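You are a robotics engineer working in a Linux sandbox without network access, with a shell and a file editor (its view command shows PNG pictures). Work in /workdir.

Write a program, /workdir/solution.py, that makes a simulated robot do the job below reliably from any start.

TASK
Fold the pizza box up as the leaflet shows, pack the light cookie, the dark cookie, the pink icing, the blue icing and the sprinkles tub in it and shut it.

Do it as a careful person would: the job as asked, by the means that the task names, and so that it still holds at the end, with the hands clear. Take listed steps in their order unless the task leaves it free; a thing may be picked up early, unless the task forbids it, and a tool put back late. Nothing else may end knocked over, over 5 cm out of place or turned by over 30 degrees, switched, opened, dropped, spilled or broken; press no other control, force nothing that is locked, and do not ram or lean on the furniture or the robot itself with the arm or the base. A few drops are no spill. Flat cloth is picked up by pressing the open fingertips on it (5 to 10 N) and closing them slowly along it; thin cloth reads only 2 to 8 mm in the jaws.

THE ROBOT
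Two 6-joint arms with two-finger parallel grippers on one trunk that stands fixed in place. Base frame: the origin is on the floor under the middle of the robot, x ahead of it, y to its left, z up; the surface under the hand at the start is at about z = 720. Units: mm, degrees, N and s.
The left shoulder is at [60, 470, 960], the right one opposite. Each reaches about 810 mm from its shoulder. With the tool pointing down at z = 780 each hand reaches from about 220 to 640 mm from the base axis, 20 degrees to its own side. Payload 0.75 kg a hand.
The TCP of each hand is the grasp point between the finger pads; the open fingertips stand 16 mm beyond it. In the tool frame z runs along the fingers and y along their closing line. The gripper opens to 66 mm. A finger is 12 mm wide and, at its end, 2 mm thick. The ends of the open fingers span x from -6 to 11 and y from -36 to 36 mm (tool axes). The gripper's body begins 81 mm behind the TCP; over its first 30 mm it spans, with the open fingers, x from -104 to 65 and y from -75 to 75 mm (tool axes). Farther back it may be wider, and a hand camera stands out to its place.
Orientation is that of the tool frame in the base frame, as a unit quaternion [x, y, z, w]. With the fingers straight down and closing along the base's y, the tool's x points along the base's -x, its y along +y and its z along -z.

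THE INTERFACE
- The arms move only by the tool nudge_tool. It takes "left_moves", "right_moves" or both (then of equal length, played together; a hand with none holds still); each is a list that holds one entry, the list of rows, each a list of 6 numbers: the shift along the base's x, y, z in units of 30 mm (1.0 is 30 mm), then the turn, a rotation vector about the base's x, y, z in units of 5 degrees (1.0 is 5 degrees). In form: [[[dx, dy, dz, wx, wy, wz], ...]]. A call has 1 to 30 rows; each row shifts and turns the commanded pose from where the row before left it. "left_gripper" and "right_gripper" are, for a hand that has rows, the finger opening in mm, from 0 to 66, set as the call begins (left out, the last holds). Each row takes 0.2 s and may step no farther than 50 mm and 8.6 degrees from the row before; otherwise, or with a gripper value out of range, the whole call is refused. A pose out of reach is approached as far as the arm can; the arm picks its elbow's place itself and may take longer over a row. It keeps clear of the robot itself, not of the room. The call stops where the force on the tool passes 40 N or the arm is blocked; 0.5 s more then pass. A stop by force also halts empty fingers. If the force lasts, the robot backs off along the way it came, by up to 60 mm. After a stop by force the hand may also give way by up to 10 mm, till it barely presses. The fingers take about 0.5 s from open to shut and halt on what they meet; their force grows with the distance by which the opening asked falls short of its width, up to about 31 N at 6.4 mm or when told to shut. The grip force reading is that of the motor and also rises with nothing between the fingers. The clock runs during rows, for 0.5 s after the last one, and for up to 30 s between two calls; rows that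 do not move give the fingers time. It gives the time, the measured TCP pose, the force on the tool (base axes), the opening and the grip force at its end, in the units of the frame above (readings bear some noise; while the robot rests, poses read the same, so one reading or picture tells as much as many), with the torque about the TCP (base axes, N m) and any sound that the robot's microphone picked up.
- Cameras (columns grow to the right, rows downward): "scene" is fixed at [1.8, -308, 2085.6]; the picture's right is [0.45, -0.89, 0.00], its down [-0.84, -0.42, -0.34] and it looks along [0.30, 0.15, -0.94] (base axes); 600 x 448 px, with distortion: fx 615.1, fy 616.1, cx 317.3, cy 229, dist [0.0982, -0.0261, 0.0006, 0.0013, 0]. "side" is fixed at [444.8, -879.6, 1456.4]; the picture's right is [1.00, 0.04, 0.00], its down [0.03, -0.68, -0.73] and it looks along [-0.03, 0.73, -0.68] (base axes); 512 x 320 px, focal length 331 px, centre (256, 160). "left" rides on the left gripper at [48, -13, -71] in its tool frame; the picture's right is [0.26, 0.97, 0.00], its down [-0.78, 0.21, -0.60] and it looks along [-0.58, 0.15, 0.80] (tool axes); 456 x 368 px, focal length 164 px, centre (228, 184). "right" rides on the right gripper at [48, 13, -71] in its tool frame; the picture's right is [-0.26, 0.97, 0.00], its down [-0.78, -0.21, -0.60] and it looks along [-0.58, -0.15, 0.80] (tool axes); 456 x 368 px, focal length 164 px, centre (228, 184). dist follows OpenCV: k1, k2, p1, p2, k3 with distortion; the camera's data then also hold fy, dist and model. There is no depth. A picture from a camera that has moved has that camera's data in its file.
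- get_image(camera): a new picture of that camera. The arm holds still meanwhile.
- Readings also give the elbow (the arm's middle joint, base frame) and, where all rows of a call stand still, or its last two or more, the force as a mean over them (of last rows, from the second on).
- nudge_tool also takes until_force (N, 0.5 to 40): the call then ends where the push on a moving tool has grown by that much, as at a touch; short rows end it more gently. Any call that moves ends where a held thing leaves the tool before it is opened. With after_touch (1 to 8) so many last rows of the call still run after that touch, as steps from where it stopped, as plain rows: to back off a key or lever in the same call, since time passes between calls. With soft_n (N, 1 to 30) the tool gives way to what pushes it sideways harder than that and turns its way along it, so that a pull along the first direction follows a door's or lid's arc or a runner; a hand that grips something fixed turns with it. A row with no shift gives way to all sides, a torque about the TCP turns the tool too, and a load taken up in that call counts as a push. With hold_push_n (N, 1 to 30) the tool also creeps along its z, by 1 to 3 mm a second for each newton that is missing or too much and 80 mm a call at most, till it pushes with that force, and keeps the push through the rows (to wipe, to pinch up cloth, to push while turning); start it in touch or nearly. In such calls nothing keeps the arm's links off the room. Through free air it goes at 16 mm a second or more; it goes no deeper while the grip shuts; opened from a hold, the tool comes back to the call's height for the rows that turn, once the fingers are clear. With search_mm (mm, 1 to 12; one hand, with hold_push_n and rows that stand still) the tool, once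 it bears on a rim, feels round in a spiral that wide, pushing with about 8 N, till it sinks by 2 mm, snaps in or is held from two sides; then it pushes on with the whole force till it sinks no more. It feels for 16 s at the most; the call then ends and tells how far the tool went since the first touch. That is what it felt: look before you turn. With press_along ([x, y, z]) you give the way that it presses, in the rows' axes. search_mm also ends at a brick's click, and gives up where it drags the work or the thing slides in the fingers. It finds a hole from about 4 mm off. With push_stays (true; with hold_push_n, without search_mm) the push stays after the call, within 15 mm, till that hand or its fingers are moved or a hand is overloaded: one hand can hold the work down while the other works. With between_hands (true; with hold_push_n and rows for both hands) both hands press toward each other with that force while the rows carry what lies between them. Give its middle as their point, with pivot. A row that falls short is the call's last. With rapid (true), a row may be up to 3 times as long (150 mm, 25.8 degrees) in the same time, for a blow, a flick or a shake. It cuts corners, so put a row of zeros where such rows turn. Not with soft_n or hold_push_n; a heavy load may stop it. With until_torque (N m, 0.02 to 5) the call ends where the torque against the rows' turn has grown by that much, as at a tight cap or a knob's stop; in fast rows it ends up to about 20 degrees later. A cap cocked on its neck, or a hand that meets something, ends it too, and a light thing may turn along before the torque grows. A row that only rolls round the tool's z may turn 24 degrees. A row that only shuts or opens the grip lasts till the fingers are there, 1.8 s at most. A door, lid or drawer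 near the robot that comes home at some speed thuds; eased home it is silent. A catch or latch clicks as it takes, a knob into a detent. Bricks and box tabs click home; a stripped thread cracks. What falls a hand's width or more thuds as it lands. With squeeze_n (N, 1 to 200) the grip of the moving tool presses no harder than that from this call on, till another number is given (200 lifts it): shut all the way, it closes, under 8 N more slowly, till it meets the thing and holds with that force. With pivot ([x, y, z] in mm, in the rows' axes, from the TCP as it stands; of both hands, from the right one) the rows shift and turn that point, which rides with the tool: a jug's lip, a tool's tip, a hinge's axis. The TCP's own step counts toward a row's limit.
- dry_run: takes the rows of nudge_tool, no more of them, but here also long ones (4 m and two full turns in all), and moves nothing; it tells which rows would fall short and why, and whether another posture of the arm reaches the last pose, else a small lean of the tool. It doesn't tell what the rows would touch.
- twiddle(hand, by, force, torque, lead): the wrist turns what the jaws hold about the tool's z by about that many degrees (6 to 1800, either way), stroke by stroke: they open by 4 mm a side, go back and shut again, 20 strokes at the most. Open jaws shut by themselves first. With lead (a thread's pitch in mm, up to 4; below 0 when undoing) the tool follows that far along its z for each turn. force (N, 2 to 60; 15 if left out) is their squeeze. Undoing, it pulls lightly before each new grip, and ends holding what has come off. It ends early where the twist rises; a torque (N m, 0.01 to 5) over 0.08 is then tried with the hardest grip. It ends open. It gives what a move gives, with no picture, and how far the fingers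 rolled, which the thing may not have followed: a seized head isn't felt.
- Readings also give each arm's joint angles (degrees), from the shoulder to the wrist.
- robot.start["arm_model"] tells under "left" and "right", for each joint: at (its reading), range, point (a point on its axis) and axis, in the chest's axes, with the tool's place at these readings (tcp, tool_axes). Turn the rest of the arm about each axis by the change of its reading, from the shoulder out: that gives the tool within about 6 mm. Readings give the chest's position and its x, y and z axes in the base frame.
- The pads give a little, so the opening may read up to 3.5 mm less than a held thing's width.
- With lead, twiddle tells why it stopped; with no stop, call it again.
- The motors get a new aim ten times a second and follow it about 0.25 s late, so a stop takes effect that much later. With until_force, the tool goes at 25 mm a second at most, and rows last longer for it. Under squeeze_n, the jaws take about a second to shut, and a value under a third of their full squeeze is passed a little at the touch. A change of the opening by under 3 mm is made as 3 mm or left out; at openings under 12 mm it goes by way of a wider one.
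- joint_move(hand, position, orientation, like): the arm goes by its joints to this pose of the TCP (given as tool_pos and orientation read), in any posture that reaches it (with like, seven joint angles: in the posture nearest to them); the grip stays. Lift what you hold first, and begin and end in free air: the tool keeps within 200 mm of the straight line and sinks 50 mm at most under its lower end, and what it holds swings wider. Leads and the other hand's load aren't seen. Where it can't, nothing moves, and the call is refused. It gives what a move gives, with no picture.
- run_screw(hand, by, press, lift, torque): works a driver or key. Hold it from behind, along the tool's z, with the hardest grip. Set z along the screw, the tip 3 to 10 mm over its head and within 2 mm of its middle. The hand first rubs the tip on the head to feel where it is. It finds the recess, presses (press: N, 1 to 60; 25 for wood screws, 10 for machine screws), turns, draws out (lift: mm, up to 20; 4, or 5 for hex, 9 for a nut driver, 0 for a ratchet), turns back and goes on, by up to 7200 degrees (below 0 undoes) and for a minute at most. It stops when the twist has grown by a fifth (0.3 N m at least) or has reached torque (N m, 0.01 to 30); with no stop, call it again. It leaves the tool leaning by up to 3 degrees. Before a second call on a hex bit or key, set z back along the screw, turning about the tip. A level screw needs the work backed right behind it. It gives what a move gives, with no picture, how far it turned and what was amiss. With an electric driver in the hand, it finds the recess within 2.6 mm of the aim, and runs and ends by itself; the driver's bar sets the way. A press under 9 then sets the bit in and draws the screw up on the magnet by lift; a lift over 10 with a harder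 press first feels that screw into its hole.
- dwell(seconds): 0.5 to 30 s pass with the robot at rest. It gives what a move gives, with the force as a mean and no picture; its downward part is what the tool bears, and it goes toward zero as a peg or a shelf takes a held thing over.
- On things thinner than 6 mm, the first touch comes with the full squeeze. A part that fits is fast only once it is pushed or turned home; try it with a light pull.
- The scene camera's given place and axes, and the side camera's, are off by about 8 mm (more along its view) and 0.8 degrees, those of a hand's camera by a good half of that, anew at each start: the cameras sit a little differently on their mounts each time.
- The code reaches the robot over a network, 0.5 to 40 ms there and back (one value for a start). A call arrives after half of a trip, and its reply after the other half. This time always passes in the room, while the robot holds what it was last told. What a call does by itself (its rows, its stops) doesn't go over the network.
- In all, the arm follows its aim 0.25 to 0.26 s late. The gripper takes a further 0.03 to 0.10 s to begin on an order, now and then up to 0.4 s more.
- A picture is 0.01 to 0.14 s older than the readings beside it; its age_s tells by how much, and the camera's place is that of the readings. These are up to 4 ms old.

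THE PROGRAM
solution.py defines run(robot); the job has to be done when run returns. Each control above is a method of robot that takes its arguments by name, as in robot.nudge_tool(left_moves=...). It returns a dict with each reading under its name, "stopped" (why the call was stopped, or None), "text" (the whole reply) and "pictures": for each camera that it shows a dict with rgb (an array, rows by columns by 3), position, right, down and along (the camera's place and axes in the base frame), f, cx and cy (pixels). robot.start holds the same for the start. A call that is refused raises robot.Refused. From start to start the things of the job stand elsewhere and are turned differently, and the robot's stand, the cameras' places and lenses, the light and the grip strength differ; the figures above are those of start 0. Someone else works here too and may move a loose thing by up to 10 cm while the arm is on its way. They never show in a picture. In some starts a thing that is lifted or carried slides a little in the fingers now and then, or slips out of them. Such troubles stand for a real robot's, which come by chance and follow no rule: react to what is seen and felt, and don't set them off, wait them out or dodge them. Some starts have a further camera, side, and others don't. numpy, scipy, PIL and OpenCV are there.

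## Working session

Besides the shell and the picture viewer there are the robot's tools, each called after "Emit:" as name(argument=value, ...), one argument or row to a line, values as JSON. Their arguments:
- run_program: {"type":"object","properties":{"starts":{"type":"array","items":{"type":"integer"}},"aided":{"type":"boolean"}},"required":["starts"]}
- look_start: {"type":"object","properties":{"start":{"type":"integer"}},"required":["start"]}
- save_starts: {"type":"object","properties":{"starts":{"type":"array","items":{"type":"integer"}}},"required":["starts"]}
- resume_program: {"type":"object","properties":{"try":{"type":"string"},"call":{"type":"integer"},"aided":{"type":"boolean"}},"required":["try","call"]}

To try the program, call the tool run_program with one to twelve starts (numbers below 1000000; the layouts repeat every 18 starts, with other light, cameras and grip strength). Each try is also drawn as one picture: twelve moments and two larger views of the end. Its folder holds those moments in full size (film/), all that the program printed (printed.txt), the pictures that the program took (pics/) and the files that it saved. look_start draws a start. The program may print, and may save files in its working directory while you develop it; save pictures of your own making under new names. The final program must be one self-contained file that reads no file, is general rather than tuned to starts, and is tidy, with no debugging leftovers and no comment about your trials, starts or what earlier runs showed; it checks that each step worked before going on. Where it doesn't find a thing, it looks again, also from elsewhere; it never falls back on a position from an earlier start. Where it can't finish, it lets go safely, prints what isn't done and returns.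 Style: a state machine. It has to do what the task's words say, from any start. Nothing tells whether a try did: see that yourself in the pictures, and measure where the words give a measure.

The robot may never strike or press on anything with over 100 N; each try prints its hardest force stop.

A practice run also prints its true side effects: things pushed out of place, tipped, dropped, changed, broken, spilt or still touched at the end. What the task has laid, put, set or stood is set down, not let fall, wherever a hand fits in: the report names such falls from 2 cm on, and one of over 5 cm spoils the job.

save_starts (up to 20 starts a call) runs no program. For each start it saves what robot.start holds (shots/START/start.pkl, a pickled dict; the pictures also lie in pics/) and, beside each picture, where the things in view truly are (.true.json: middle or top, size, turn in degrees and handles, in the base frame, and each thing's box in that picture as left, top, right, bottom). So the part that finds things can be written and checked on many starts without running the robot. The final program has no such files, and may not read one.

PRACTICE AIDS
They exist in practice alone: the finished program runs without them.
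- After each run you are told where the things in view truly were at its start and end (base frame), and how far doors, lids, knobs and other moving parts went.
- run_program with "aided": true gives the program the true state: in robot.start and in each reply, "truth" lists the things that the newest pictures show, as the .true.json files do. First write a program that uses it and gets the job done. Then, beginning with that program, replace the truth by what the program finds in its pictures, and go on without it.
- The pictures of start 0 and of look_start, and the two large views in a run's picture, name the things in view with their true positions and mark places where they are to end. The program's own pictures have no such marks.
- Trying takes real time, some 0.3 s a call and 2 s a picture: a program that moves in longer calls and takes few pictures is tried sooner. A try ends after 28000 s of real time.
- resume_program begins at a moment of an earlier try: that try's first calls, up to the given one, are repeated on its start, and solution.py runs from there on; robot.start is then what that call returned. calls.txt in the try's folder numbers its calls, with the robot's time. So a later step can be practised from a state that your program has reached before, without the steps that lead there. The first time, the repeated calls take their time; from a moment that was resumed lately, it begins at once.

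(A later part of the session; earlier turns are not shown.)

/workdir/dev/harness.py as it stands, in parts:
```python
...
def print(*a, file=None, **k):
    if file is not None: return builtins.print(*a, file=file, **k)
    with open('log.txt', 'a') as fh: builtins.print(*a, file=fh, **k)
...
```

```bash
cd /workdir && cat src/h_states.py; cat dev/mk.sh; ls dev tmp | head -150
```

```text
# ---------------------------------------------------------------------------------------- the state machine
# Where the right arm best reaches each piece of work: the box's x, y and yaw.

FOR_SIDES, FOR_FRONT = vec(405, -325, 162), vec(412, -385, 187)
FOR_WING, FOR_FLAP = {FAR: vec(365, -222, 167), NEAR: vec(405, -205, 190)}, vec(402, -205, 187)
FOR_PACKING, FOR_HANDOVER, FOR_LID = vec(365, -30, 183), vec(390, -260, 183), vec(370, -150, 183)
ASIDE = vec((0, 0, 0), (15, -15, 6), (-15, -15, -6), (-15, 15, 6), (15, 15, -6))


class Job(Shutter):
    """Each state looks at its part of the job. It acts on it and comes again, or hands on to the next state."""
    TRIES = {'survey': 10, 'sides': 44, 'ears': 32, 'front_wall': 24, 'back_wall': 12, 'wings': 20, 'flap': 12,
             'packing': 50, 'lid': 20}

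    def __init__(self, robot):
        super().__init__(robot)
        self.state, self.visits, self.goes, self.misses = 'survey', Counter(), Counter(), Counter()

    def run(self):
        while self.state != 'done':
            self.visits[self.state] += 1
            if self.visits[self.state] > self.TRIES[self.state]:
                self.give_up()
                return
            self.step()

    def step(self):
        try:
            if self.stale:
                self.look()
            self.state = getattr(self, self.state)() or self.state
        except (Trouble, self.robot.Refused) as trouble:
            print(f'{self.state}: {trouble}')
            self.visits[self.state] += 2
            self.troubles += 1
            if self.state != 'survey':
                self.doubt()
            self.let_go()

    def let_go(self):
        """Frees both hands after trouble."""
        for arm in (self.right, self.left):
            for move in (lambda: self.put_back(arm), lambda: arm.grip(min(arm.gap + 22 * (arm.gap > .8), 66), rows=3),
                         lambda: arm.line(drawn_back(arm.aim, 50), push=0 * Z), lambda: self.park(arm)):
                try:
                    if np.linalg.norm(arm.aim[0] - PARKED[arm.hand][0]) > 40:
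                        move()
                except (Trouble, self.robot.Refused):
                    arm.resume()

    def give_up(self):
        self.let_go()
        states = list(self.TRIES)
        print('Not done:', ', '.join(states[states.index(self.state):]))

    def clear_of_tray(self, place):
        return place - Y * max(0, self.box.placed(*place).points()[:, 1].max() + 10 - self.tray[:, 1].min())

    def work(self, place, action, *args):
        """Does an action if the card is in reach and about at this place; else slides it there, or a little aside."""
        task, off = (action, *args), self.clear_of_tray(place) - self.box.values[:3]
        if np.hypot(*off[:2]) < 40 and abs(off[2]) < 12:
            try:
                action(*args)
                self.goes[task] += 1
                return
            except Unreachable:
                place = place + ASIDE[self.misses[task] % len(ASIDE)]
                self.misses[task] += 1
        self.move_card(self.clear_of_tray(place))

    def survey(self):
        """Finds the blank and calibrates both arms and the cameras on it."""
        self.rig.values[:] = 0
        for arm in (self.left, self.right):
            arm.jump(PARKED[arm.hand])
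        views = [self.view('scene')]
        self.box = find_blank(views[0])
        for arm, count in ((self.right, 13), (self.left, 9)):
            for pose in self.stations(arm, count + self.troubles):
                self.travel(arm, pose)
                views.append(self.view(arm.hand))
            self.park(arm)
        if abs(find_blank(self.view('scene')).values - self.box.values).max() > 2:
            raise Trouble('the blank has been moved')
        self.box, good = calibrate(self.box, views)
        if len(good) < .75 * len(views):
            raise Trouble('the views of the blank disagree')
        self.tray = find_tray(views[0])
        self.feel_fingers()
        return 'sides'

    def tries(self, *task):
        return self.goes[task] + self.misses[task] // 2

    def started(self, side):
        """Whether a side wall is off the table. A small angle hardly shows, so a stroke that held is trusted for two goes."""
        return self.box['side', side] > 23 or self.goes[self.lift_side, side] < 2 * self.strokes[side]

    def sides(self):
        for side in (NEAR, FAR):
            angle = self.box['side', side]
            if angle < 63:
                return self.work(FOR_SIDES, self.lift_side if self.started(side) else self.start_side, side)
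            if side not in self.firm or angle < (85, 84, 83, 81, 78)[min(self.tries(self.stand_side, side), 4)]:
                return self.work(FOR_SIDES, self.stand_side, side)
        return 'ears'

    def ears(self):
        for ear in EARS:
            if self.box[ear] < (83 if self.tries(self.fold_ear, *ear[1:]) < 3 else 70):
                return self.work(FOR_FRONT, self.fold_ear, *ear[1:])
        return 'front_wall'

    def front_wall(self):
        front, fold = self.box['front'], self.box['ridge'] + self.box['inner']
        if self.tabs > 1 or (front > 80 and fold > 150):
            if self.tabs < 2 and self.tries(self.seat_tabs) < 3:
                self.work(FOR_FRONT, self.seat_tabs)
            elif not self.level:
                self.work(FOR_FRONT, self.level_ridge)
            else:
                return 'back_wall'
        elif fold > 45:
            self.tabs = 0
            self.work(FOR_FRONT, self.lock_front)
        elif front > 40:
            self.work(FOR_FRONT, self.roll_front)
        elif front > 15:
            self.work(FOR_FRONT, self.raise_front)
        else:
            self.work(FOR_FRONT, self.tip_over, FRONT)

    def back_wall(self):
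        if self.box.slope > 12:
            return 'wings'
        self.work(FOR_FRONT, self.tip_over, BACK)

    def wings(self):
        low = [side for side in (FAR, NEAR) if self.box['wing', side] < 76]
        if not low:
            return 'flap'
        self.work(FOR_WING[low[0]], self.fold_wing, low[0])

    def flap(self):
        if self.box['flap'] > 50:
            return 'packing'
        self.work(FOR_FLAP, self.fold_flap)

    def packing(self):
        self.find_things()
        loose = [thing for thing in THINGS if not self.packed(thing)]
        if not loose and not self.fallen:
            return 'lid'
        thing = self.lifted if self.fallen or self.lifted in loose else loose[0]
        self.work(FOR_PACKING if self.tray[:, 1].min() > 32 else FOR_HANDOVER, self.pack, thing)

    def lid(self):
        if self.box['back'] + self.box['lid'] < 165:
            if self.box['flap'] < 56 and self.tries(self.fold_flap) < self.tries(self.shut_lid) + 2:
                self.work(FOR_FLAP, self.fold_flap)
            else:
                self.work(FOR_LID, self.shut_lid)
        elif self.things_show():
            self.expect(AJAR)
        elif not self.pressed:
            self.press_lid()
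        else:
            return 'done'


def run(robot):
    Job(robot).run()
#!/bin/bash
cd /workdir; cat src/*.py dev/${1:-opts}.py dev/harness.py > solution.py; python3 -c "import ast;ast.parse(open('solution.py').read())"
dev:
arm0.py
base0.py
base1.py
base2.py
c.sh
cam0.py
dbg.py
e1.py
e2.py
e3.py
e4.py
e5.py
e6.py
e7.py
e8.py
e9.py
ear.py
earv.py
earv.sh
f1.py
fit0.py
harness.py
kin0.py
l.sh
last.sh
lock.py
mk.sh
mont.py
o1.py
opts.py
p.sh
pk.py
prim0.py
s.sh
sd.sh
sum.sh
sv.py
v.sh
x1.py
x2.py
z.py

tmp:
a.png
all.pkl
b.png
body.pkl
body.py
body2.py
body3.py
cal.pkl
cols.pkl
cr
d_vision_old.py
dry.py
dv_a.py
dv_b.py
e1.py
e100.py
e101.py
e2.py
e70.py
e71.py
e72.py
e73.py
e74.py
e77.py
ed.py
ends.png
ends.py
f0.png
f105.png
f14.png
f21.png
f28.png
f35.png
f7.png
f84.png
f91.png
f98.png
ff.py
j.py
j2.py
k.py
lay.py
lay2.py
layouts.pkl
lib.py
lib2.py
ov.png
ov.py
p.py
p1.py
p2.py
p3.py
p4.py
p5.py
p6.py
p7.py
p8.py
p9.py
pack_after.txt
pack_before.txt
pics.py
pinch.py
place.py
place2.py
place3.py
place4.py
place_back.pkl
place_ears.pkl
place_far.pkl
place_flap.pkl
place_front.pkl
place_near.pkl
place_sides.pkl
pnp.pkl
r.py
reach.py
reach_map.py
rg.pkl
s1.py
s2.py
s3.py
s4.py
s5.py
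scenes0.png
scenes1.png
t.py
t1.py
t10.py
t11.py
t2.py
t20.py
t21.py
t22.py
t23.py
t24.py
t25.py
t26.py
t3.py
t30.py
t31.py
t4.py
t40.py
t41.py
t42.py
t43.py
t5.py
```

```bash
cd /workdir && cat dev/harness.py dev/opts.py; for f in dev/l.sh dev/sd.sh dev/sum.sh dev/p.sh dev/v.sh tmp/ed.py; do echo "== $f"; cat $f; done
```

```text
# ======================================================================== DEV HARNESS
import pickle, glob, time, os, sys
np.set_printoptions(suppress=True, precision=1, linewidth=220)
TNAME = {'front': 'front wall', 'ridge': 'wall top', 'inner': 'inner wall', 'back': 'back wall', 'lid': 'lid', 'flap': 'lid flap'}
for _s, _w in ((NEAR, 'right'), (FAR, 'left')):
    TNAME['side', _s] = _w + ' side'; TNAME['wing', _s] = _w + ' lid wing'
    TNAME['ear', _s, FRONT] = _w + ' front ear'; TNAME['ear', _s, BACK] = _w + ' back ear'
def short(n): return n[:2] if isinstance(n, str) else n[0][0] + 'NF'[n[1] < 0] + ('' if len(n) < 3 else 'bf'[n[2] < 0])
import builtins
def print(*a, file=None, **k):
    if file is not None: return builtins.print(*a, file=file, **k)
    with open('log.txt', 'a') as fh: builtins.print(*a, file=fh, **k)
class Dev:
    truth, fresh, views, gauge, clock, calls, items = {}, {}, [], None, 0., 0, {}
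def true_values():
    T = Dev.fresh
    if 'pizza box' not in T: return None
    m = {'right side': (91.5, 0), 'left side': (-91.5, 0), 'front wall': (0, -96.5), 'back wall': (0, 96.5)}
    pa = [(0, 0)] + [v for k, v in m.items() if 'pizza box ' + k in T]
    pb = [T['pizza box']['centre'][:2]] + [T['pizza box ' + k]['pivot'][:2] for k in m if 'pizza box ' + k in T]
    pa, pb = np.array(pa, float), np.array(pb); H = (pa - pa.mean(0)).T @ (pb - pb.mean(0))
    yaw = np.degrees(np.arctan2(H[0, 1] - H[1, 0], H[0, 0] + H[1, 1])) % 360 if len(pa) > 2 else T['pizza box']['yaw'] % 360
    c = pb.mean(0) - turn(yaw * Z)[:2, :2] @ pa.mean(0)
    return np.r_[c, yaw, [Dev.truth.get('pizza box ' + TNAME[n], {}).get('now', 0.) for n in BLANK.names[1:]]]
def gauged(v):
    if Dev.gauge is None or v is None: return v
    mine, true = Dev.gauge; v = v.copy(); d = mine[2] - true[2]
    v[:2] = mine[:2] + turn(d * Z)[:2, :2] @ (v[:2] - true[:2]); v[2] += d
    return v
def pack_pic(p): return {**p, 'rgb': cv2.imencode('.png', np.ascontiguousarray(p['rgb']))[1]}
def record(job, kind, expected, names, views):
    t = gauged(true_values())
    with open('looks.pkl', 'ab') as f:
        pickle.dump(dict(kind=kind, state=job.state, clock=Dev.clock, calls=Dev.calls, expected=expected, names=names, truth=t, raw=true_values(),
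                         seen=list(Dev.fresh), things=dict(Dev.fresh), got=job.box.values.copy(), rig=job.rig.values.copy(), nominal=job.rig.nominal, views=views), f)
    return t
Dev.verbose = None
def peek(what, hand):
    if what is True: return ''
    cam, *names = what; Dev.fresh = {}; Dev.job.robot.get_image(camera=cam or hand); t = gauged(true_values())
    return ' '.join(f'{short(n)}={Dev.truth["pizza box " + TNAME[n]]["now"]:.0f}' + '?' * ('pizza box ' + TNAME[n] not in Dev.fresh) for n in names) + ('' if t is None else f' d{(t[:3] - Dev.job.box.values[:3]).round().astype(int)} t{Dev.fresh["pizza box"].get("tilt")} z{Dev.fresh["pizza box"]["centre"][2]}')
def say(*a): print(f'{Dev.clock:.0f}s#{Dev.calls}', *a)
def patch(cls, name):
    def deco(g):
        f = getattr(cls, name); setattr(cls, name, lambda s, *a, **k: g(f, s, *a, **k))
    return deco
@patch(Bench, 'view')
def _(f, s, camera):
    v = f(s, camera); Dev.views.append((camera, pack_pic(Dev.picture), v.joints)); return v
@patch(Bench, 'look')
def _(f, s, *a, **k):
    expected, names, Dev.views, Dev.fresh = s.box.values.copy(), list(s.unsure), [], {}
    out = f(s, *a, **k); t = record(s, 'look', expected, names, Dev.views)
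    if t is None:
        print('   saw', (s.box.values[:3] - expected[:3]), *[f'{short(n)}={s.box[n]:.0f}' for n in names]); return out
    e = s.box.values - t
    bad = [n for n in BLANK.names[1:] if n in names or abs(e[Box.index(n)]) > 4]
    print('   moved', (t[:3] - expected[:3]).round().astype(int), 'err', e[:3], *[f'{short(n)}={t[Box.index(n)]:.0f}({e[Box.index(n)]:+.0f})' for n in bad])
    if USE_TRUTH:
        v = s.box.values.copy(); v[3:] = t[3:]
        if abs(e[:2]).max() > 6 or abs(e[2]) > 2: v[:3] = t[:3]
        s.box = Box(v)
    return out
@patch(Bench, 'approach')
def _(f, s, arm, pose, gap):
    expected, Dev.views, Dev.fresh = s.box.values.copy(), [], {}
    try: return f(s, arm, pose, gap)
    finally:
        if EXTRA and not Dev.views: s.view(arm.hand); s.view('scene')
        if Dev.views: record(s, 'approach', expected, [], Dev.views)
@patch(Job, 'survey')
def _(f, s):
    Dev.views, Dev.fresh = [], {}; out = f(s); t = true_values()
    record(s, 'survey', s.box.values.copy(), [], Dev.views)
    if t is not None: Dev.gauge = s.box.values[:3].copy(), t[:3]
    say('survey', s.box.values[:3], None if t is None else s.box.values[:3] - t[:3], 'longer', round(s.right.longer, 1)); return out
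for _n in LOUD:
    @patch(Job, _n)
    def _(f, s, *a, _n=_n, **k):
        say(_n, *[x.name if isinstance(x, Thing) else x.hand if isinstance(x, Arm) else x for x in a if isinstance(x, (Thing, Arm)) or np.size(x) < 4]); old = Dev.verbose; Dev.verbose = VERBOSE.get(_n, old)
        try: return f(s, *a, **k)
        finally: Dev.verbose = old
def true_place(thing):
    t = Dev.truth.get(thing.name)
    if t is None or Dev.gauge is None: return None
    return np.r_[gauged(np.r_[t['centre'][:2], 0.])[:2], t['centre'][2]]
@patch(Job, 'find_things')
def _(f, s):
    Dev.views, Dev.fresh = [], {}
    try: f(s)
    finally: record(s, 'things', s.box.values.copy(), [], Dev.views)
    out = []
    for th in THINGS:
        p = true_place(th); q = s.places[th]
        out.append(th.name[:2] + ('' if not s.packed(th) else str(((q - s.box.middle) @ s.box.axes)[:2].round().astype(int)))
                   + ('' if p is None else f'e{(q - p + th.height / 2 * Z).round().astype(int)}' + (f"T{Dev.truth[th.name].get('tilt')}" if Dev.truth[th.name].get('tilt') else '')))
    print('   things', *out)
@patch(Job, 'take_thing')
def _(f, s, arm, thing, R):
    try: floor = f(s, arm, thing, R)
    finally:
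        p = true_place(thing)
        print('   took tilt', round(np.degrees(np.arccos(-R[2, 2]))), 'gap', arm.gap, 'off', None if p is None else ((arm.pose[0] - p) @ R)[:2].round(1), 'z', round(arm.pose[0][2] - TABLE, 1))
    return floor
def snapshot(job):
    d = {k: v for k, v in job.__dict__.items() if k not in ('robot', 'left', 'right', 'rig', 'box', 'places', 'taken_at', 'goes', 'misses', 'lifted')}
    d['named'] = {t.name: p for t, p in job.places.items()}, job.lifted and job.lifted.name
    arms = {a.hand: {k: v for k, v in a.__dict__.items() if k not in ('robot', 'fault', 'reading')} for a in (job.left, job.right)}
    return dict(job=d, arms=arms, rig=(job.rig.values, job.rig.nominal), box=job.box.values, dev=(Dev.truth, Dev.gauge, Dev.calls),
                key=(Dev.clock, Dev.last['left_tool_pos'], Dev.last['right_tool_pos']))
def restore(job, r):
    for fn in sorted(glob.glob('/workdir/runs/*/state.pkl'))[::-1]:
        with open(fn, 'rb') as f:
            while True:
                try: S = pickle.load(f)
                except Exception: break
                if not isinstance(S, dict) or 'key' not in S: break
                c, l, rr = S['key']
                FORCE = globals().get('FROM')
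                if (FORCE[0] in fn and S['dev'][2] == FORCE[1]) if FORCE else abs(c - r['clock']) < .25 and np.allclose(l, r['left_tool_pos'], atol=1) and np.allclose(rr, r['right_tool_pos'], atol=1):
                    job.__dict__.update(S['job']); job.rig.values[:], job.rig.nominal = S['rig']; job.box = Box(S['box'])
                    job.visits = Counter(); N = {t.name: t for t in THINGS}; pl, li = S['job'].get('named', ({}, None))
                    job.places, job.lifted = {N[n]: p for n, p in pl.items()}, N.get(li); job.fallen = bool(job.fallen)
                    for a in (job.left, job.right): a.__dict__.update(S['arms'][a.hand])
                    Dev.truth, Dev.gauge, Dev.calls = S['dev']; print('restored', fn.split('/')[-2], c, job.state); return
    print('NOT restored'); raise SystemExit
@patch(Job, 'step')
def _(f, s):
    with open('state.pkl', 'ab') as fh: pickle.dump(snapshot(s), fh)
    with open('steps.txt', 'a') as fh: print(Dev.calls, Dev.clock, s.state, file=fh)
    if s.state == STOP_AT:
        if s.stale: s.look()
        s.state = 'done'; return
    f(s)
def run(robot):
    Dev.last, Dev.clock = robot.start, robot.start['clock']
    for n in ('nudge_tool', 'joint_move', 'dwell', 'get_image'):
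        def g(_f=getattr(robot, n), _n=n, **k):
            r = _f(**k); Dev.calls += 1; Dev.clock = r.get('clock', Dev.clock)
            if 'left_tool_pos' in r: Dev.last = r
            if _n == 'get_image':
                Dev.picture = r['pictures'][k['camera']]; T = {t['name']: t for t in r.get('truth') or []}; Dev.fresh.update(T); Dev.truth.update(T)
            if Dev.verbose and _n == 'nudge_tool':
                for a in (Dev.job.left, Dev.job.right):
                    if a.hand + '_moves' in k:
                        p = a.pose_at(np.delete(r[a.hand + '_joint angles'], 2) * JOINT_SIGN[a.hand])[0]; B = Dev.job.box
                        say(a.hand[0], ((p - B.middle) @ B.axes).round().astype(int), 'e', ((p - a.aim[0]) @ B.axes).round().astype(int), 'F', (r[a.hand + '_ft_force'] @ B.axes).round().astype(int),
                            'g', k.get(a.hand + '_gripper', ''), r[a.hand + '_finger_gap'], r[a.hand + '_finger_force'], peek(Dev.verbose, a.hand))
            if r.get('stopped'): say('STOP', str(r['stopped'])[15:90]); print(Dev.calls, r['text'], file=open('stops.txt', 'a'))
            for l in r['text'].split('\n'):
                if l.startswith('heard'): say(l[:70])
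            return r
        setattr(robot, n, g)
    job = Dev.job = Job(robot)
    if robot.start['clock'] > .5: restore(job, robot.start)
    t0 = time.process_time()
    try: MAIN(job)
    finally: say('end', job.state, 'cpu', round(time.process_time() - t0))


USE_TRUTH, EXTRA, STOP_AT = False, False, None
LOUD = 'move_blank move_box start_side lift_side stand_side fold_ear tip_over raise_front roll_front lock_front seat_tabs level_ridge fold_wing fold_flap transfer shut_lid press_lid'.split()
VERBOSE = {'shut_lid': True, 'transfer': True, 'start_side': True, 'lift_side': True, 'stand_side': True, 'lock_front': True, 'fold_wing': True, 'fold_ear': True}
def MAIN(job):
    job.run()
== dev/l.sh
#!/bin/bash
# usage: l.sh run [tail]; V=1 keeps the per-call lines
cd /workdir; for D in runs/$1*; do echo "== $D"; ( [ -n "$V" ] && cat $D/log.txt || grep -vE '^[0-9]+s#[0-9]+ [lr] \[' $D/log.txt ) | awk '{ if ($0 ~ /^   /) printf "%s", substr($0,3); else printf "\n%s", $0 } END {print ""}' | sed -E 's/ +/ /g; s/\[ /[/g; s/ \]/]/g; s/moved /m/g; s/ err \[[^]]*\]//g; s/^[0-9]+s//; s/\.[0-9]{5,}//; s/\. / /g; s/\.\]/]/g; s/ \(right hand\): the held thing left.*is now the/ slip/' | cut -c1-190 | uniq | tail -n ${2:-100}; done
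== dev/sd.sh
#!/bin/bash
cd /workdir; for D in runs/$1*; do echo "== $D"; awk '/stand_side/{q=1} /lift_side|start_side/{q=0} {if(!q || $0 !~ / [lr] \[/) print}' $D/log.txt | sed -n '/survey \[/,$p' | grep -v 'move_box\|move_blank' | python3 -c "
import sys,re
out=''
for l in sys.stdin:
    m=re.match(r'\d+s#(\d+) r \[(.*?)\] e \[(.*?)\] F \[(.*?)\] g (\S*) (\S+) (\S+)',l)
    if not m: out+='\n'*(l[0]!=' ')+re.sub(r'err \[.*?\] ?|^\d+s|moved ','',re.sub(r' +',' ',l.rstrip()))[:70].replace('[ ','['); continue
    p=m[2].split(); g=m[5]
    if int(p[2])<6 and (g or float(m[6])<59) or 12<int(p[2])<27 and not g and float(m[6])<50: out+=f' x{p[0]}z{p[2]}'+(f'G{float(g):.0f}' if g else '')+f':{float(m[6]):.0f}/{float(m[7]):.0f}'
print(out)
"; done
== dev/sum.sh
#!/bin/bash
cd /workdir; for D in runs/$1*; do echo "== $D $(tail -1 $D/log.txt)"; grep -vE '^[0-9]+s#|^   ' $D/log.txt; grep -E 'STOP|thud' $D/log.txt | grep -v 'held thing left' | cut -c1-80; grep -E '^[0-9]+s#[0-9]+ [a-z_]+( |$)' $D/log.txt | grep -vE '^[0-9]+s#[0-9]+ [lr] ' | awk '{print $2}' | sort | uniq -c | awk 'BEGIN{split("end:1 fold_ear:4 fold_flap:1 fold_wing:2 level_ridge:1 lift_side:4 lock_front:1 press_lid:1 raise_front:1 roll_front:1 shut_lid:1 stand_side:2 start_side:2 survey:1 tip_over:2",a," "); for(k in a) n[a[k]]=1} !n[$2":"$1]{printf "%s:%s ",$2,$1} END {print ""}'; done
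== dev/p.sh
#!/bin/bash
cd /workdir; D=$(ls -d runs/* | tail -1); echo $D; sed -E 's/ F \[[^]]*\]//; s/  +/ /g' $D/printed.txt | cut -c1-220 | tail -n ${1:-200}
== dev/v.sh
#!/bin/bash
# usage: v.sh cam cols width n
cd /workdir; D=$(ls -d runs/* | tail -1)
python3 dev/mont.py tmp/a.png $2 $3 $(ls $D/pics/*.png | grep -E "$1" | tail -n $4)
== tmp/ed.py
def sub(p,a,b,n=1):
    p='/workdir/'+p; s=open(p).read(); assert a in s,(p,a); open(p,'w').write(s.replace(a,b) if n==0 else s.replace(a,b,n))
def between(p,a,b,new):
    p='/workdir/'+p; s=open(p).read(); i=s.index(a); j=s.index(b,i) if b else len(s); open(p,'w').write(s[:i]+new+s[j:])
```

```bash
cd /workdir && cat src/d_vision.py
```

```text
# ---------------------------------------------------------------------------------------- seeing the card

STEADY = vec(.5, .5, .5, .12, .12, .12)     # how far a hand camera strays from its calibration


class Rig:
    """The arms' faults and the errors of the cameras' mounts (a shift and a turn each), as one vector."""
    FAULT = {'left': slice(0, 12), 'right': slice(12, 24)}
    MOUNT = {'left': slice(24, 30), 'right': slice(30, 36), 'scene': slice(36, 42), 'side': slice(42, 48)}
    DOUBT = vec(*(2, 2, 2, 4, 2.5, 3.5, 5, 5, 3, .4, .4, 0) * 2, *(6, 6, 8, .5, .5, .5) * 2, *(8, 8, 15, .8, .8, .8) * 2)

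    def __init__(self, start):
        self.values, self.nominal = np.zeros(len(self.DOUBT)), {}
        for camera, picture in start['pictures'].items():
            eye = vec(*picture['position'])
            R = Rotation.from_matrix(np.c_[picture['right'], picture['down'], picture['along']]).as_matrix()
            if camera in SHOULDER:
                tool = Rotation.from_quat(start[camera + '_orientation']).as_matrix()
                eye, R = (eye - start[camera + '_tool_pos']) @ tool - TIP, tool.T @ R
            self.nominal[camera] = eye, R

    def camera_pose(self, camera, joints):
        """The camera's place and axes, and how it moves with each of the values."""
        eye, R = self.nominal[camera]
        twists = np.zeros((len(self.values), 6))
        if camera in SHOULDER:
            (tip, tool), points, axes = links(camera, joints, self.values[self.FAULT[camera]])
            eye, R = tip + tool @ eye, tool @ R
            twists[self.FAULT[camera]] = [*map(spin, axes, points), *freedoms(np.eye(3), points[0])]
        error = self.values[self.MOUNT[camera]]
        eye, R = eye + R @ error[:3], R @ turn(error[3:])
        twists[self.MOUNT[camera]] = freedoms(R, eye)
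        return eye, R, twists


class View:
    """A picture, prepared for finding edges, and the pose of the camera that took it."""

    def __init__(self, rig, camera, picture, joints=None):
        self.rig, self.camera, self.joints, self.slack = rig, camera, joints, np.zeros(6)
        self.rgb = np.ascontiguousarray(picture['rgb'])
        self.focal = vec(picture['f'], picture.get('fy', picture['f']))
        self.centre = vec(picture['cx'], picture['cy']) - .5
        self.distortion = vec(*picture.get('dist', (0,) * 5))
        brightest = self.rgb.max(2)
        dark = (brightest < .36 * np.percentile(brightest, 92)).astype(np.uint8)
        robot = cv2.dilate(cv2.erode(dark, np.ones((7, 7))), np.ones((15, 15)))
        self.clear = (1 - robot).astype(np.float32)
        self.clear[:3] = self.clear[-3:] = self.clear[:, :3] = self.clear[:, -3:] = 0
        self.level = np.log(cv2.GaussianBlur(self.rgb[..., 1:].mean(2, dtype=np.float32), (0, 0), .7) + 20)
        self.faint = .025 + 2.5 * np.median(abs(self.level[2:] - self.level[:-2])[robot[1:-1] == 0])
        self.place()

    def place(self):
        """Sets the camera's pose from the rig and this view's own slack."""
        eye, R, self.twists = self.rig.camera_pose(self.camera, self.joints)
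        self.eye, self.R = eye + R @ self.slack[:3], R @ turn(self.slack[3:])

    def project(self, points):
        local = (points - self.eye) @ self.R
        x, y = np.moveaxis(np.clip(local[..., :2] / np.maximum(local[..., 2:], 1), -1.6, 1.6), -1, 0)
        k1, k2, p1, p2, k3 = self.distortion
        r2 = x * x + y * y
        gain = 1 + r2 * (k1 + r2 * (k2 + r2 * k3))
        bent = (x * gain + 2 * p1 * x * y + p2 * (r2 + 2 * x * x), y * gain + p1 * (r2 + 2 * y * y) + 2 * p2 * x * y)
        return np.stack(bent, -1) * self.focal + self.centre

    @staticmethod
    def read(image, pixels):
        """The image's values at rows of pixels."""
        if not pixels.size:
            return np.zeros(pixels.shape[:2])
        return cv2.remap(image, pixels.astype(np.float32), None, cv2.INTER_LINEAR, borderMode=cv2.BORDER_CONSTANT)

    def strength(self, response):
        """From 0 for no edge to 1 for a plain one."""
        response = np.maximum(response, 0) ** 2
        return response / (response + self.faint ** 2)

    def edge_maps(self, spread):
        """For each of eight directions, where an edge across it is within so many pixels."""
        down, right = np.gradient(2 * self.level)
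        disc = cv2.getStructuringElement(cv2.MORPH_ELLIPSE, (2 * spread + 1,) * 2)
        maps = []
        for c, s in zip(*cos_sin(np.arange(8) * 22.5)):
            across = abs(c * right + s * down) - abs(c * down - s * right)
            near = cv2.dilate((self.strength(across) * self.clear).astype(np.float32), disc)
            maps.append((cv2.GaussianBlur(near, (0, 0), spread / 2) - cv2.GaussianBlur(near, (0, 0), 4 * spread)) * self.clear)
        return np.array(maps)


class Edges:
    """The card's edges that a view would show: cut edges, as steps or dark strips, and outer folds."""

    def __init__(self, box, view, chosen=slice(None), masked=True):
        part, fold = BLANK.part[chosen], BLANK.fold[chosen]
        R = box.R[part]
        point = box.points()[chosen]
        along, face = np.einsum('nij,nj->ni', R, BLANK.along[chosen]), R[:, :, 2]
        other = box.R[np.take(BLANK.parent, part), :, 2]
        sight = unit(view.eye - point)
        out = np.cross(along, face)
        facing = (sight * face).sum(1)
        strip = ~fold & ((sight * out).sum(1) > 0)
        convex = (np.minimum(facing, (sight * other).sum(1)) < -.05) & (box.values[part + 2] > 40)
        seen_face = face * np.sign(facing)[:, None]
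        point += HALF_THICKNESS * np.where(fold[:, None], -unit(face + other + 1e-6), seen_face * ~strip[:, None])
        pixel, *nudged = view.project(point + np.r_[[0 * along], [along, out, seen_face]])
        tangent, outward, upward = nudged - pixel
        normal = unit(tangent[:, ::-1] * (1, -1) + 1e-9)
        normal *= np.where((normal * outward).sum(1) < 0, -1, 1)[:, None]
        width = 2 * HALF_THICKNESS * abs((normal * upward).sum(1)) * strip
        weight = np.minimum(np.linalg.norm(tangent, axis=1) / .4, 1) * np.where(fold, .5 * convex, 1)
        keep = (weight > 0) & ((point - view.eye) @ view.R[:, 2] > 30)
        keep &= ~box.hides(point, view.eye) & ~box.slots_behind(point, view.eye)
        if masked:
            keep &= view.read(view.clear, pixel[:, None])[:, 0] > .99
        self.view, self.part, self.point, self.weight = view, part[keep], point[keep], weight[keep]
        self.pixel, self.normal, self.width = pixel[keep], normal[keep], width[keep]
        self.bright = (~fold & (strip | (seen_face[:, 2] > .8)))[keep]

    def response(self, offsets):
        """How plainly each edge shows at these distances across it."""
        half = self.width[:, None] / 2

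        def level(shift):
            return self.view.read(self.view.level, self.pixel[:, None] + self.normal[:, None] * (offsets + shift)[..., None])

        inside, outside = level(-half - 1), level(half + 1)
        step = inside - level(-half + 1)
        step = np.where(self.bright[:, None], step, abs(step))
        line = np.minimum(inside, outside) - level(0 * half)
        return np.where(half > .25, np.maximum(.6 * step, 1.5 * line), step)

    def support(self):
        """How much the picture speaks for these edges, less what chance would give."""
        return self.weight @ (self.view.strength(self.response(vec(-.6, 0, .6)).max(1)) - .4)

    def match(self, reach):
        """For each edge: its miss in pixels, a weight, and how its pixel moves with a twist of the card."""
        offsets = np.arange(-reach - .5, reach + .6, .5)
        response = self.response(offsets)
        liking = np.sqrt(np.maximum(response, 0)) * self.view.strength(response) * np.exp(-.5 * (offsets / reach) ** 2)
        liking[:, 1:-1] *= (response[:, 1:-1] >= response[:, :-2]) & (response[:, 1:-1] >= response[:, 2:])
        best = liking[:, 1:-1].argmax(1) + 1
        before, peak, after = (response[np.arange(len(best)), best + k] for k in (-1, 0, 1))
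        miss = offsets[best] + .25 * np.clip((after - before) / np.maximum(2 * peak - before - after, 1e-6), -1, 1)
        weight = self.weight * self.view.strength(peak) * (liking[np.arange(len(best)), best] > 0)
        pull = np.einsum('kni,ni->nk', self.view.project(self.point + np.eye(3)[:, None]) - self.pixel, self.normal)
        return miss, weight, np.c_[pull, np.cross(self.point, pull)]

    def search(self, maps, pixels):
        """The coarse support for each of many placings, given as the pixels where the edges would be."""
        direction = np.round(np.degrees(np.arctan2(self.normal[:, 1], self.normal[:, 0])) / 22.5).astype(int) % 8
        cell = np.clip(np.round(pixels), 0, vec(*maps.shape[:0:-1]) - 1).astype(int)
        return maps[direction, cell[..., 1], cell[..., 0]] @ self.weight


def grid(*axes):
    return np.stack(np.meshgrid(*axes), -1).reshape(-1, len(axes))


def locate(box, view, reach, swing):
    """The card as it is folded, at the place within reach (mm) and swing (degrees) where the view shows it."""
    for spread, step in ((3, 9), (1, 3)):
        maps = view.edge_maps(spread)
        shifts = grid(*[np.arange(-reach, reach + 1, step)] * 2, [0])
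        found = []
        for yaw in box.yaw + np.arange(-swing, swing + .1, step / 4):
            edges = Edges(box.placed(*box.values[:2], yaw), view, slice(0, None, 3), masked=False)
            score = edges.search(maps, view.project(edges.point + shifts[:, None]))
            found.append((score.max(), *(box.middle + shifts[score.argmax()])[:2], yaw))
        box, reach, swing = box.placed(*max(found)[1:]), 15, 4.5
    return box


def fit(box, views, reaches, doubt=0., rig_doubt=0., slack_doubt=None, guess=None):
    """Fits the card's values, the rig and each view's slack to the edges, each as far as its doubt allows."""
    rig, size = views[0].rig, len(box.values)
    guess = box.values if guess is None else guess
    slack = [STEADY * (view.camera in SHOULDER) if slack_doubt is None else slack_doubt for view in views]
    scale = np.r_[doubt + np.zeros(size), rig_doubt + np.zeros(len(rig.values)), np.ravel(slack)]
    first = size + len(rig.values)
    for reach in reaches:
        rows, misses, weights = [], [], []
        for k, view in enumerate(views):
            edges = Edges(box, view)
            miss, weight, pull = edges.match(reach)
            row = np.zeros((len(miss), len(scale)))
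            row[:, :size] = pull @ box.twists().T * BLANK.carries[np.r_[0, 0, :size - 2]].T[edges.part]
            row[:, size:first] = -pull @ view.twists.T
            row[:, first + 6 * k:first + 6 * k + 6] = -pull @ np.transpose(freedoms(view.R, view.eye))
            rows.append(row * scale), misses.append(miss), weights.append(weight)
        J, miss, weight = map(np.concatenate, (rows, misses, weights))
        state = np.r_[box.values - guess, rig.values, np.ravel([view.slack for view in views])]
        state = state / np.where(scale > 0, scale, np.inf)
        step, stiffness = np.zeros(len(scale)), np.ones(len(scale))
        for spread in np.geomspace(reach / 2, max(reach / 6, .5), 5):
            trust = weight / (1 + ((miss - J @ step) / spread) ** 2) / (2 * spread) ** 2
            step = np.linalg.solve(J.T @ (J * trust[:, None]) + np.diag(stiffness), J.T @ (trust * miss) - stiffness * state)
            strain = ((state + step)[first:].reshape(-1, 6) ** 2).mean(1)
            stiffness[first:] = np.repeat(1 / (1 + strain / 4), 6)
        step *= scale
        box = Box(box.values + step[:size])
        rig.values += step[size:first]
        for view, change in zip(views, step[first:].reshape(-1, 6)):
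            view.slack += change
            view.place()
    return box


def agreement(box, views):
    """The share of the card's visible edges that the views bear out."""
    edges = [Edges(box, view) for view in views]
    return .4 + sum(e.support() for e in edges) / max(sum(e.weight.sum() for e in edges), 20)


def find_blank(view):
    """The flat blank in a view of the scene."""
    box = locate(Box.flat(400, -250, 180), view, 200, 60)
    box = fit(box, [view], (3, 2), np.r_[9, 9, 3, np.zeros(len(box.values) - 3)])
    if agreement(box, [view]) < .5:
        raise Trouble('the blank is not to be seen')
    return box


def register(box, view):
    """Gives a hand camera's view the slack that brings the card's edges onto those in its picture."""
    edges, maps = Edges(box, view, slice(0, None, 2), masked=False), view.edge_maps(3)
    swings = grid(np.arange(-13, 13.1, 1.3), np.arange(-13, 13.1, 1.3), np.arange(-8, 8.1, 2))
    turned = view.R @ Rotation.from_rotvec(np.radians(-swings)).as_matrix() @ view.R.T
    found = []
    for closer in np.arange(-30, 31, 10):
        shift = closer * unit(edges.point.mean(0) - view.eye)
        score = edges.search(maps, view.project(view.eye + (edges.point - view.eye - shift) @ turned.transpose(0, 2, 1)))
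        found.append((score.max(), *(shift @ view.R), *swings[score.argmax()]))
    view.slack += max(found)[1:]
    view.place()
    fit(box, [view], (8, 6, 4, 3, 2, 2), slack_doubt=vec(30, 30, 30, 6, 6, 6))


def calibrate(box, views):
    """Fits the rig to many views of the flat blank; gives the blank and the views that agree."""
    for view in views:
        if view.camera in SHOULDER:
            register(box, view)
    sure = [view for view in views if agreement(box, [view]) > .6]
    doubt = np.r_[50, 50, 5, np.zeros(len(box.values) - 3)]
    box = fit(box, sure or views, (3, 3, 3, 2), doubt, Rig.DOUBT)
    for view in views:
        view.slack[:] = 0
        view.place()
    box = fit(box, views, (5, 3, 2, 1.5), doubt, Rig.DOUBT)
    return box, [view for view in views if agreement(box, [view]) > .6]


def support(box, views, chosen=slice(None)):
    return sum(Edges(box, view, chosen).support() for view in views)


def possible_angles(name, step):
    """The angles at which a crease may rest."""
    if name == 'ridge':
        return np.arange(0, 86, 21)
    return np.arange(-18 if name in EARS + ['flap'] else -3, 91 if name in SIDES else 115, step)


def scan(box, views, names, expected, trust):
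    """The card with a chain of creases at the angles that the views show; it takes evidence to leave the expected."""
    def score(box, chosen=slice(None)):
        surprise = sum(abs(box[name] - expected[name]) for name in names)
        return support(box, views, chosen) - min(surprise / 4, trust) - 99 * (not box.can_rest)

    carried = BLANK.carries[BLANK.names.index(names[0])][BLANK.part]
    ranges = [possible_angles(name, 2 + len(names)) for name in names]
    boxes = [box.with_angles(dict(zip(names, angles))) for angles in grid(*ranges)]
    boxes = sorted((box for box in boxes if box.can_rest), key=lambda box: -score(box, carried))
    return max([box, *boxes[:4 * len(names) ** 2]], key=score)


def track(expected, views, names=(), trust=99):
    """The card as the views show it, of which the first is the scene's. The named creases may be anywhere."""
    doubt = np.r_[30, 30, 10, np.full(len(BLANK.names) - 1, .7 * bool(names))]
    doubt[[Box.index(name) for name in names]] = 8
    for reach, swing in ((126, 36), (216, 90)):
        boxes = [fit(box, views, (5, 3, 2), doubt * (doubt > 8)) for box in (expected, locate(expected, views[0], reach, swing))]
        box = max(boxes, key=lambda box: support(box, views))
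        for chain in CHAINS:
            if set(chain) <= set(names):
                box = scan(box, views, chain, expected, trust)
        for _ in range(2):
            for name in names:
                box = scan(box, views, [name], expected, trust)
            box = fit(box, views, (3, 2, 1.5), doubt)
        if agreement(box, views) > .6:
            break
    return box
```

```bash
cd /workdir && python3 - <<'E'
import cv2,numpy as np
D='runs/103_start194/pics/'
ims=[cv2.imread(D+n) for n in ('133_scene.png','136_scene.png','162_right.png','166_right.png')]
ims=[cv2.resize(i,(720,540)) for i in ims]
cv2.imwrite('tmp/a.png',np.vstack([np.hstack(ims[:2]),np.hstack(ims[2:])]))
E
ls runs/103_start194/film; for r in runs/103_start176 runs/103_start175 runs/102_start170; do sed -n 115,150p $r/calls.txt | awk '{printf "%s:%s%s ", $1,$2,substr($4,1,1)}'; echo; done
```

```text
00_0s.png
01_33s.png
02_73s.png
03_125s.png
04_149s.png
05_200s.png
06_294s.png
07_404s.png
08_508s.png
09_582s.png
10_623s.png
11_659s.png
115:150.5g 116:151.9n 117:154.2j 118:154.2g 119:156.2n 120:156.9n 121:157.6n 122:158.3n 123:159.0n 124:164.7n 125:165.8n 126:166.9n 127:168.6n 128:169.3n 129:170.6n 130:174.4n 131:182.9d 132:184.0n 133:185.1n 134:188.0n 135:189.6n 136:191.4j 137:192.3n 138:192.3g 139:194.1j 140:194.8n 141:194.8g 142:196.3j 143:196.3g 144:200.5n 145:202.7j 146:202.8g 147:205.0n 148:205.7n 149:206.4n 150:207.1n 
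115:157.4n 116:165.9d 117:167.0n 118:168.1n 119:171.1n 120:172.6n 121:174.3j 122:175.2n 123:175.2g 124:177.1j 125:177.8n 126:177.8g 127:179.3j 128:179.3g 129:183.4n 130:185.8j 131:185.8g 132:188.0n 133:188.7n 134:189.4n 135:190.2n 136:190.9n 137:196.8n 138:201.0n 139:209.5d 140:212.6n 141:213.8n 142:215.3n 143:217.0j 144:217.9n 145:217.9g 146:219.7j 147:220.4n 148:220.4g 149:221.9j 150:221.9g 
115:166.2n 116:167.6n 117:171.3n 118:179.9d 119:181.0n 120:182.2n 121:185.1n 122:186.7n 123:188.8j 124:189.8n 125:189.8g 126:191.9j 127:192.7n 128:192.7g 129:194.4j 130:194.4g 131:199.1n 132:201.3j 133:201.4g 134:203.8n 135:204.5n 136:205.3n 137:206.1n 138:212.0n 139:216.5n 140:225.1d 141:228.2n 142:229.4n 143:230.9n 144:232.7j 145:233.6n 146:233.7g 147:235.8j 148:236.6n 149:236.6g 150:238.3j 
```

View /workdir/tmp/a.png

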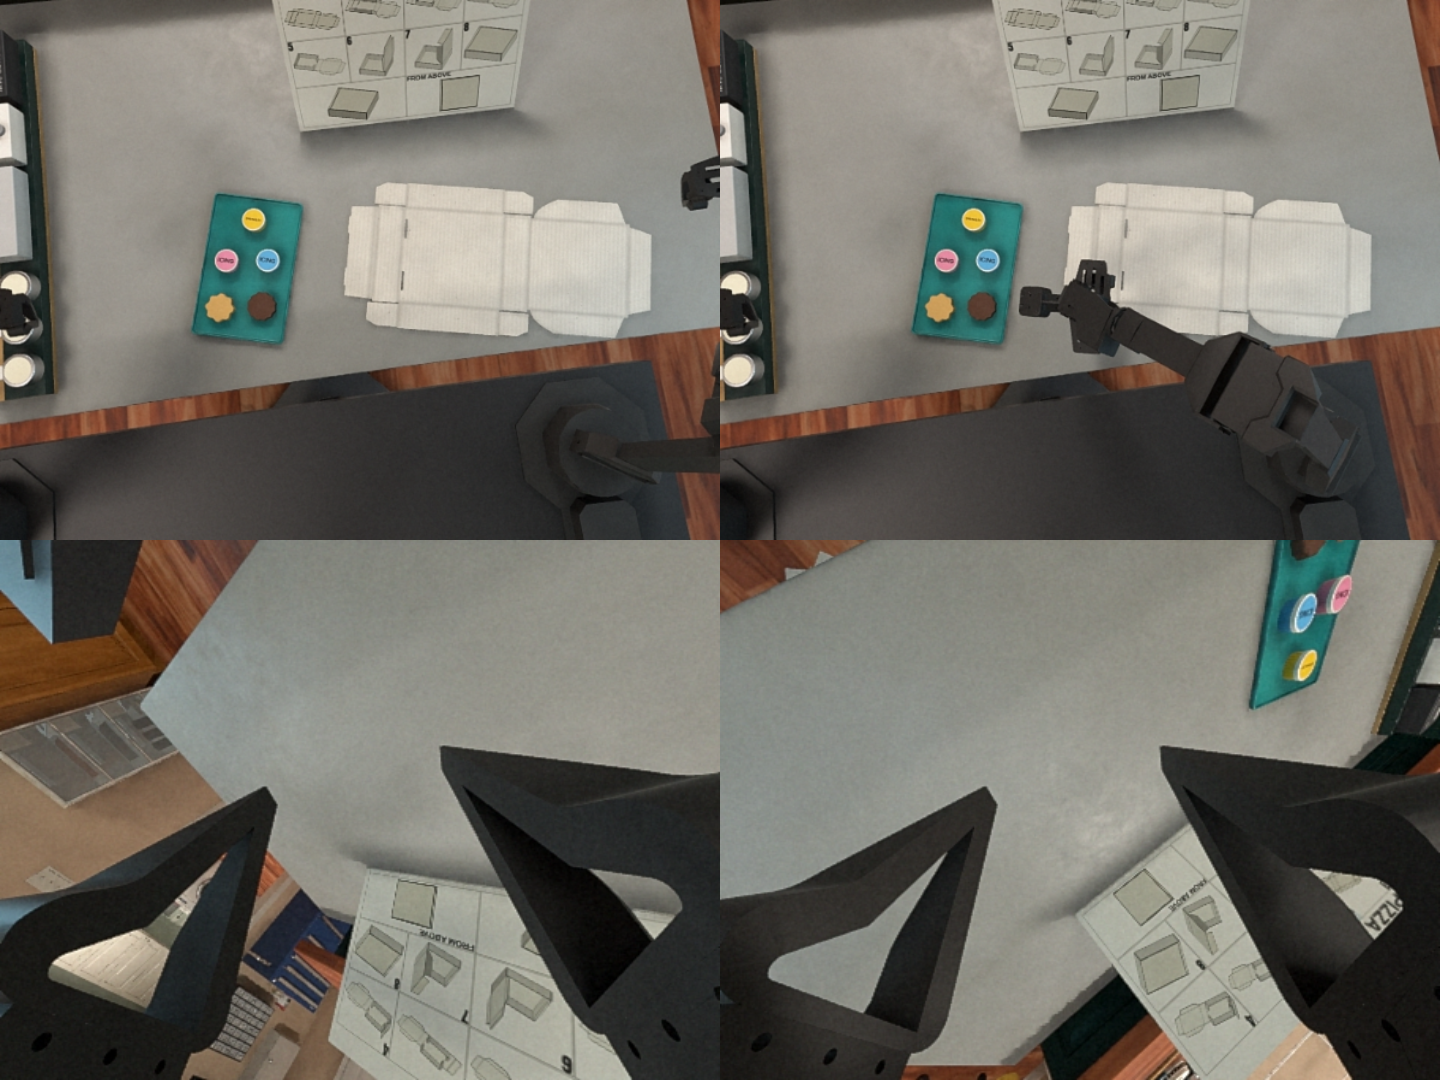

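```bash
cd /workdir && cp solution.py keep/solution_102.py && cat > dev/probe.py <<'E'
def run(robot):
    print(robot.start['text'][:1500])
    for cam in ('scene','right','side'):
        try:
            r = robot.get_image(camera=cam)
        except Exception as e:
            print(e); continue
        for t in r.get('truth') or []:
            if 'pizza' in t['name']: print(cam, {k: v for k, v in t.items() if k in ('name','centre','yaw','tilt','now')})
E
cp dev/probe.py solution.py
```

```text
(no output)
```

Emit:
resume_program(
  try="103_start194",
  call=139,
  aided=true,
)

```text
start 194: the program ran to its end; ended at 194 s after 3 calls; force stops 0; side effects: kit box front is still touched; kit box right front ear is still touched; picture: runs/104_start194/film.png
truly, at the start (base frame, mm): pizza box middle [443.0, -315.0, 721.0], turned -171.0 degrees; light cookie middle [367.0, 118.0, 732.0], turned -105.0 degrees; pizza box inside top [444.0, -317.0, 723.0], turned -171.0 degrees; dark cookie middle [360.0, 41.0, 732.0], turned -85.0 degrees; pink icing middle [452.0, 96.0, 735.0], turned -105.0 degrees; blue icing middle [442.0, 20.0, 735.0], turned -105.0 degrees; sprinkles tub middle [522.0, 38.0, 735.0], turned -105.0 degrees; teal party tray middle [437.0, 60.0, 725.0], turned -105.0 degrees; pizza box right front ear middle [310.0, -213.0, 721.0], turned to -0.0 degrees (shut 90.0, open 0.0); pizza box front wall middle [424.0, -196.0, 721.0], turned to -0.0 degrees (shut 90.0, open 0.0); pizza box wall top middle [420.0, -169.0, 721.0], turned to -0.0 degrees (shut 90.0, open 0.0); pizza box inner wall middle [416.0, -143.0, 721.0], turned to 0.0 degrees (shut 90.0, open 0.0); pizza box right side middle [329.0,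 -334.0, 721.0], turned to 0.0 degrees (shut 90.0, open 0.0); pizza box left front ear middle [538.0, -176.0, 721.0], turned to -0.0 degrees (shut 90.0, open 0.0); pizza box left side middle [558.0, -297.0, 721.0], turned to 0.0 degrees (shut 90.0, open 0.0); pizza box right back ear middle [348.0, -452.0, 721.0], turned to 0.0 degrees (shut 90.0, open 0.0)
truly, at the end (base frame, mm): pizza box middle [400.0, -320.0, 788.0], turned 169.0 degrees; light cookie middle [367.0, 118.0, 732.0], turned -105.0 degrees; pizza box inside top [400.0, -322.0, 789.0], turned 169.0 degrees; dark cookie middle [360.0, 41.0, 732.0], turned -85.0 degrees; pink icing middle [452.0, 96.0, 735.0], turned -105.0 degrees; blue icing middle [442.0, 20.0, 735.0], turned -105.0 degrees; sprinkles tub middle [522.0, 38.0, 735.0], turned -105.0 degrees; pizza box right front ear middle [311.0, -178.0, 773.0], turned to -4.5 degrees (shut 90.0, open 0.0); pizza box front wall middle [420.0, -201.0, 801.0], turned to -1.7 degrees (shut 90.0, open 0.0); pizza box wall top middle [425.0, -175.0, 803.0], turned to 1.3 degrees (shut 90.0, open 0.0); pizza box inner wall middle [430.0, -148.0, 807.0], turned to 1.1 degrees (shut 90.0, open 0.0); pizza box right side middle [290.0, -298.0, 762.0], turned to 13.1 degrees (shut 90.0, open 0.0); pizza box left front ear middle [530.0, -222.0, 833.0], turned to 0.0 degrees (shut 90.0, open 0.0); pizza box right back ear middle [271.0, -416.0, 748.0], turned to 0.0 degrees (shut 90.0, open 0.0); pizza box left side middle [509.0, -342.0, 819.0], turned to 0.0 degrees (shut 90.0, open 0.0); pizza box back wall middle [380.0, -438.0, 774.0], turned to 0.6 degrees (shut 90.0, open 0.0)
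truly, parts that move: pizza box right front ear turns from 90 (shut) to 0 (open) degrees: -0 at the start, -4.5 to 0.1 on the way, -4.5 at the end; pizza box front wall turns from 90 (shut) to 0 (open) degrees: -0 at the start, -3.7 to -0 on the way, -1.7 at the end; pizza box wall top turns from 90 (shut) to 0 (open) degrees: -0 at the start, -0 to 1.9 on the way, 1.3 at the end; pizza box inner wall turns from 90 (shut) to 0 (open) degrees: 0 at the start, 0 to 1.1 on the way, 1.1 at the end; pizza box right side turns from 90 (shut) to 0 (open) degrees: 0 at the start, 0 to 45.5 on the way, 13.1 at the end; pizza box left front ear turns from 90 (shut) to 0 (open) degrees: -0 at the start, -0 to -0 on the way, 0 at the end; pizza box left side turns from 90 (shut) to 0 (open) degrees: 0 at the start, 0 to 0 on the way, 0 at the end; pizza box right back ear turns from 90 (shut) to 0 (open) degrees: 0 at the start, 0 to 0 on the way, 0 at the end
ne {'name': 'pizza box front wall', 'centre': [420.0, -201.0, 801.0], 'now': -1.7}
scene {'name': 'pizza box wall top', 'centre': [425.0, -175.0, 803.0], 'now': 1.3}
scene {'name': 'pizza box inner wall', 'centre': [429.0, -148.0, 806.0], 'now': 1.1}
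scene {'name': 'pizza box right side', 'centre': [290.0, -298.0, 761.0], 'now': 13.1}
scene {'name': 'pizza box left front ear', 'centre': [529.0, -222.0, 833.0], 'now': 0.0}
scene {'name': 'pizza box right back ear', 'centre': [271.0, -416.0, 748.0], 'now': 0.0}
scene {'name': 'pizza box left side', 'centre': [509.0, -342.0, 819.0], 'now': 0.0}
scene {'name': 'pizza box back wall', 'centre': [380.0, -438.0, 774.0], 'now': 0.6}
right {'name': 'pizza box', 'centre': [400.0, -320.0, 787.0], 'yaw': 169.0, 'tilt': 17}
right {'name': 'pizza box inside', 'yaw': 169.0}
right {'name': 'pizza box right front ear', 'centre': [311.0, -178.0, 773.0], 'now': -4.5}
right {'name': 'pizza box front wall', 'centre': [420.0, -201.0, 801.0], 'now': -1.7}
right {'name': 'pizza box wall top', 'centre': [425.0, -175.0, 803.0], 'now': 1.3}
right {'name': 'pizza box inner wall', 'centre': [430.0, -148.0, 806.0], 'now': 1.1}
right {'name': 'pizza box right side', 'centre': [290.0, -298.0, 761.0], 'now': 13.1}
right {'name': 'pizza box left front ear', 'centre': [529.0, -222.0, 833.0], 'now': 0.0}
right {'name': 'pizza box right back ear', 'centre': [271.0, -416.0, 748.0], 'now': 0.0}
right {'name': 'pizza box left side', 'centre': [509.0, -342.0, 819.0], 'now': 0.0}
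right {'name': 'pizza box back wall', 'centre': [380.0, -438.0, 774.0], 'now': 0.6}
side {'name': 'pizza box', 'centre': [400.0, -320.0, 788.0], 'yaw': 169.0, 'tilt': 17}
side {'name': 'pizza box inside', 'yaw': 169.0}
side {'name': 'pizza box right front ear', 'centre': [311.0, -178.0, 773.0], 'now': -4.5}
side {'name': 'pizza box front wall', 'centre': [420.0, -201.0, 801.0], 'now': -1.7}
side {'name': 'pizza box wall top', 'centre': [425.0, -175.0, 803.0], 'now': 1.3}
side {'name': 'pizza box inner wall', 'centre': [430.0, -148.0, 807.0], 'now': 1.1}
side {'name': 'pizza box right side', 'centre': [290.0, -298.0, 761.0], 'now': 13.1}
side {'name': 'pizza box left front ear', 'centre': [529.0, -222.0, 833.0], 'now': 0.0}
side {'name': 'pizza box right back ear', 'centre': [271.0, -416.0, 748.0], 'now': 0.0}
side {'name': 'pizza box left side', 'centre': [509.0, -342.0, 819.0], 'now': 0.0}
side {'name': 'pizza box back wall', 'centre': [380.0, -438.0, 774.0], 'now': 0.6}
```

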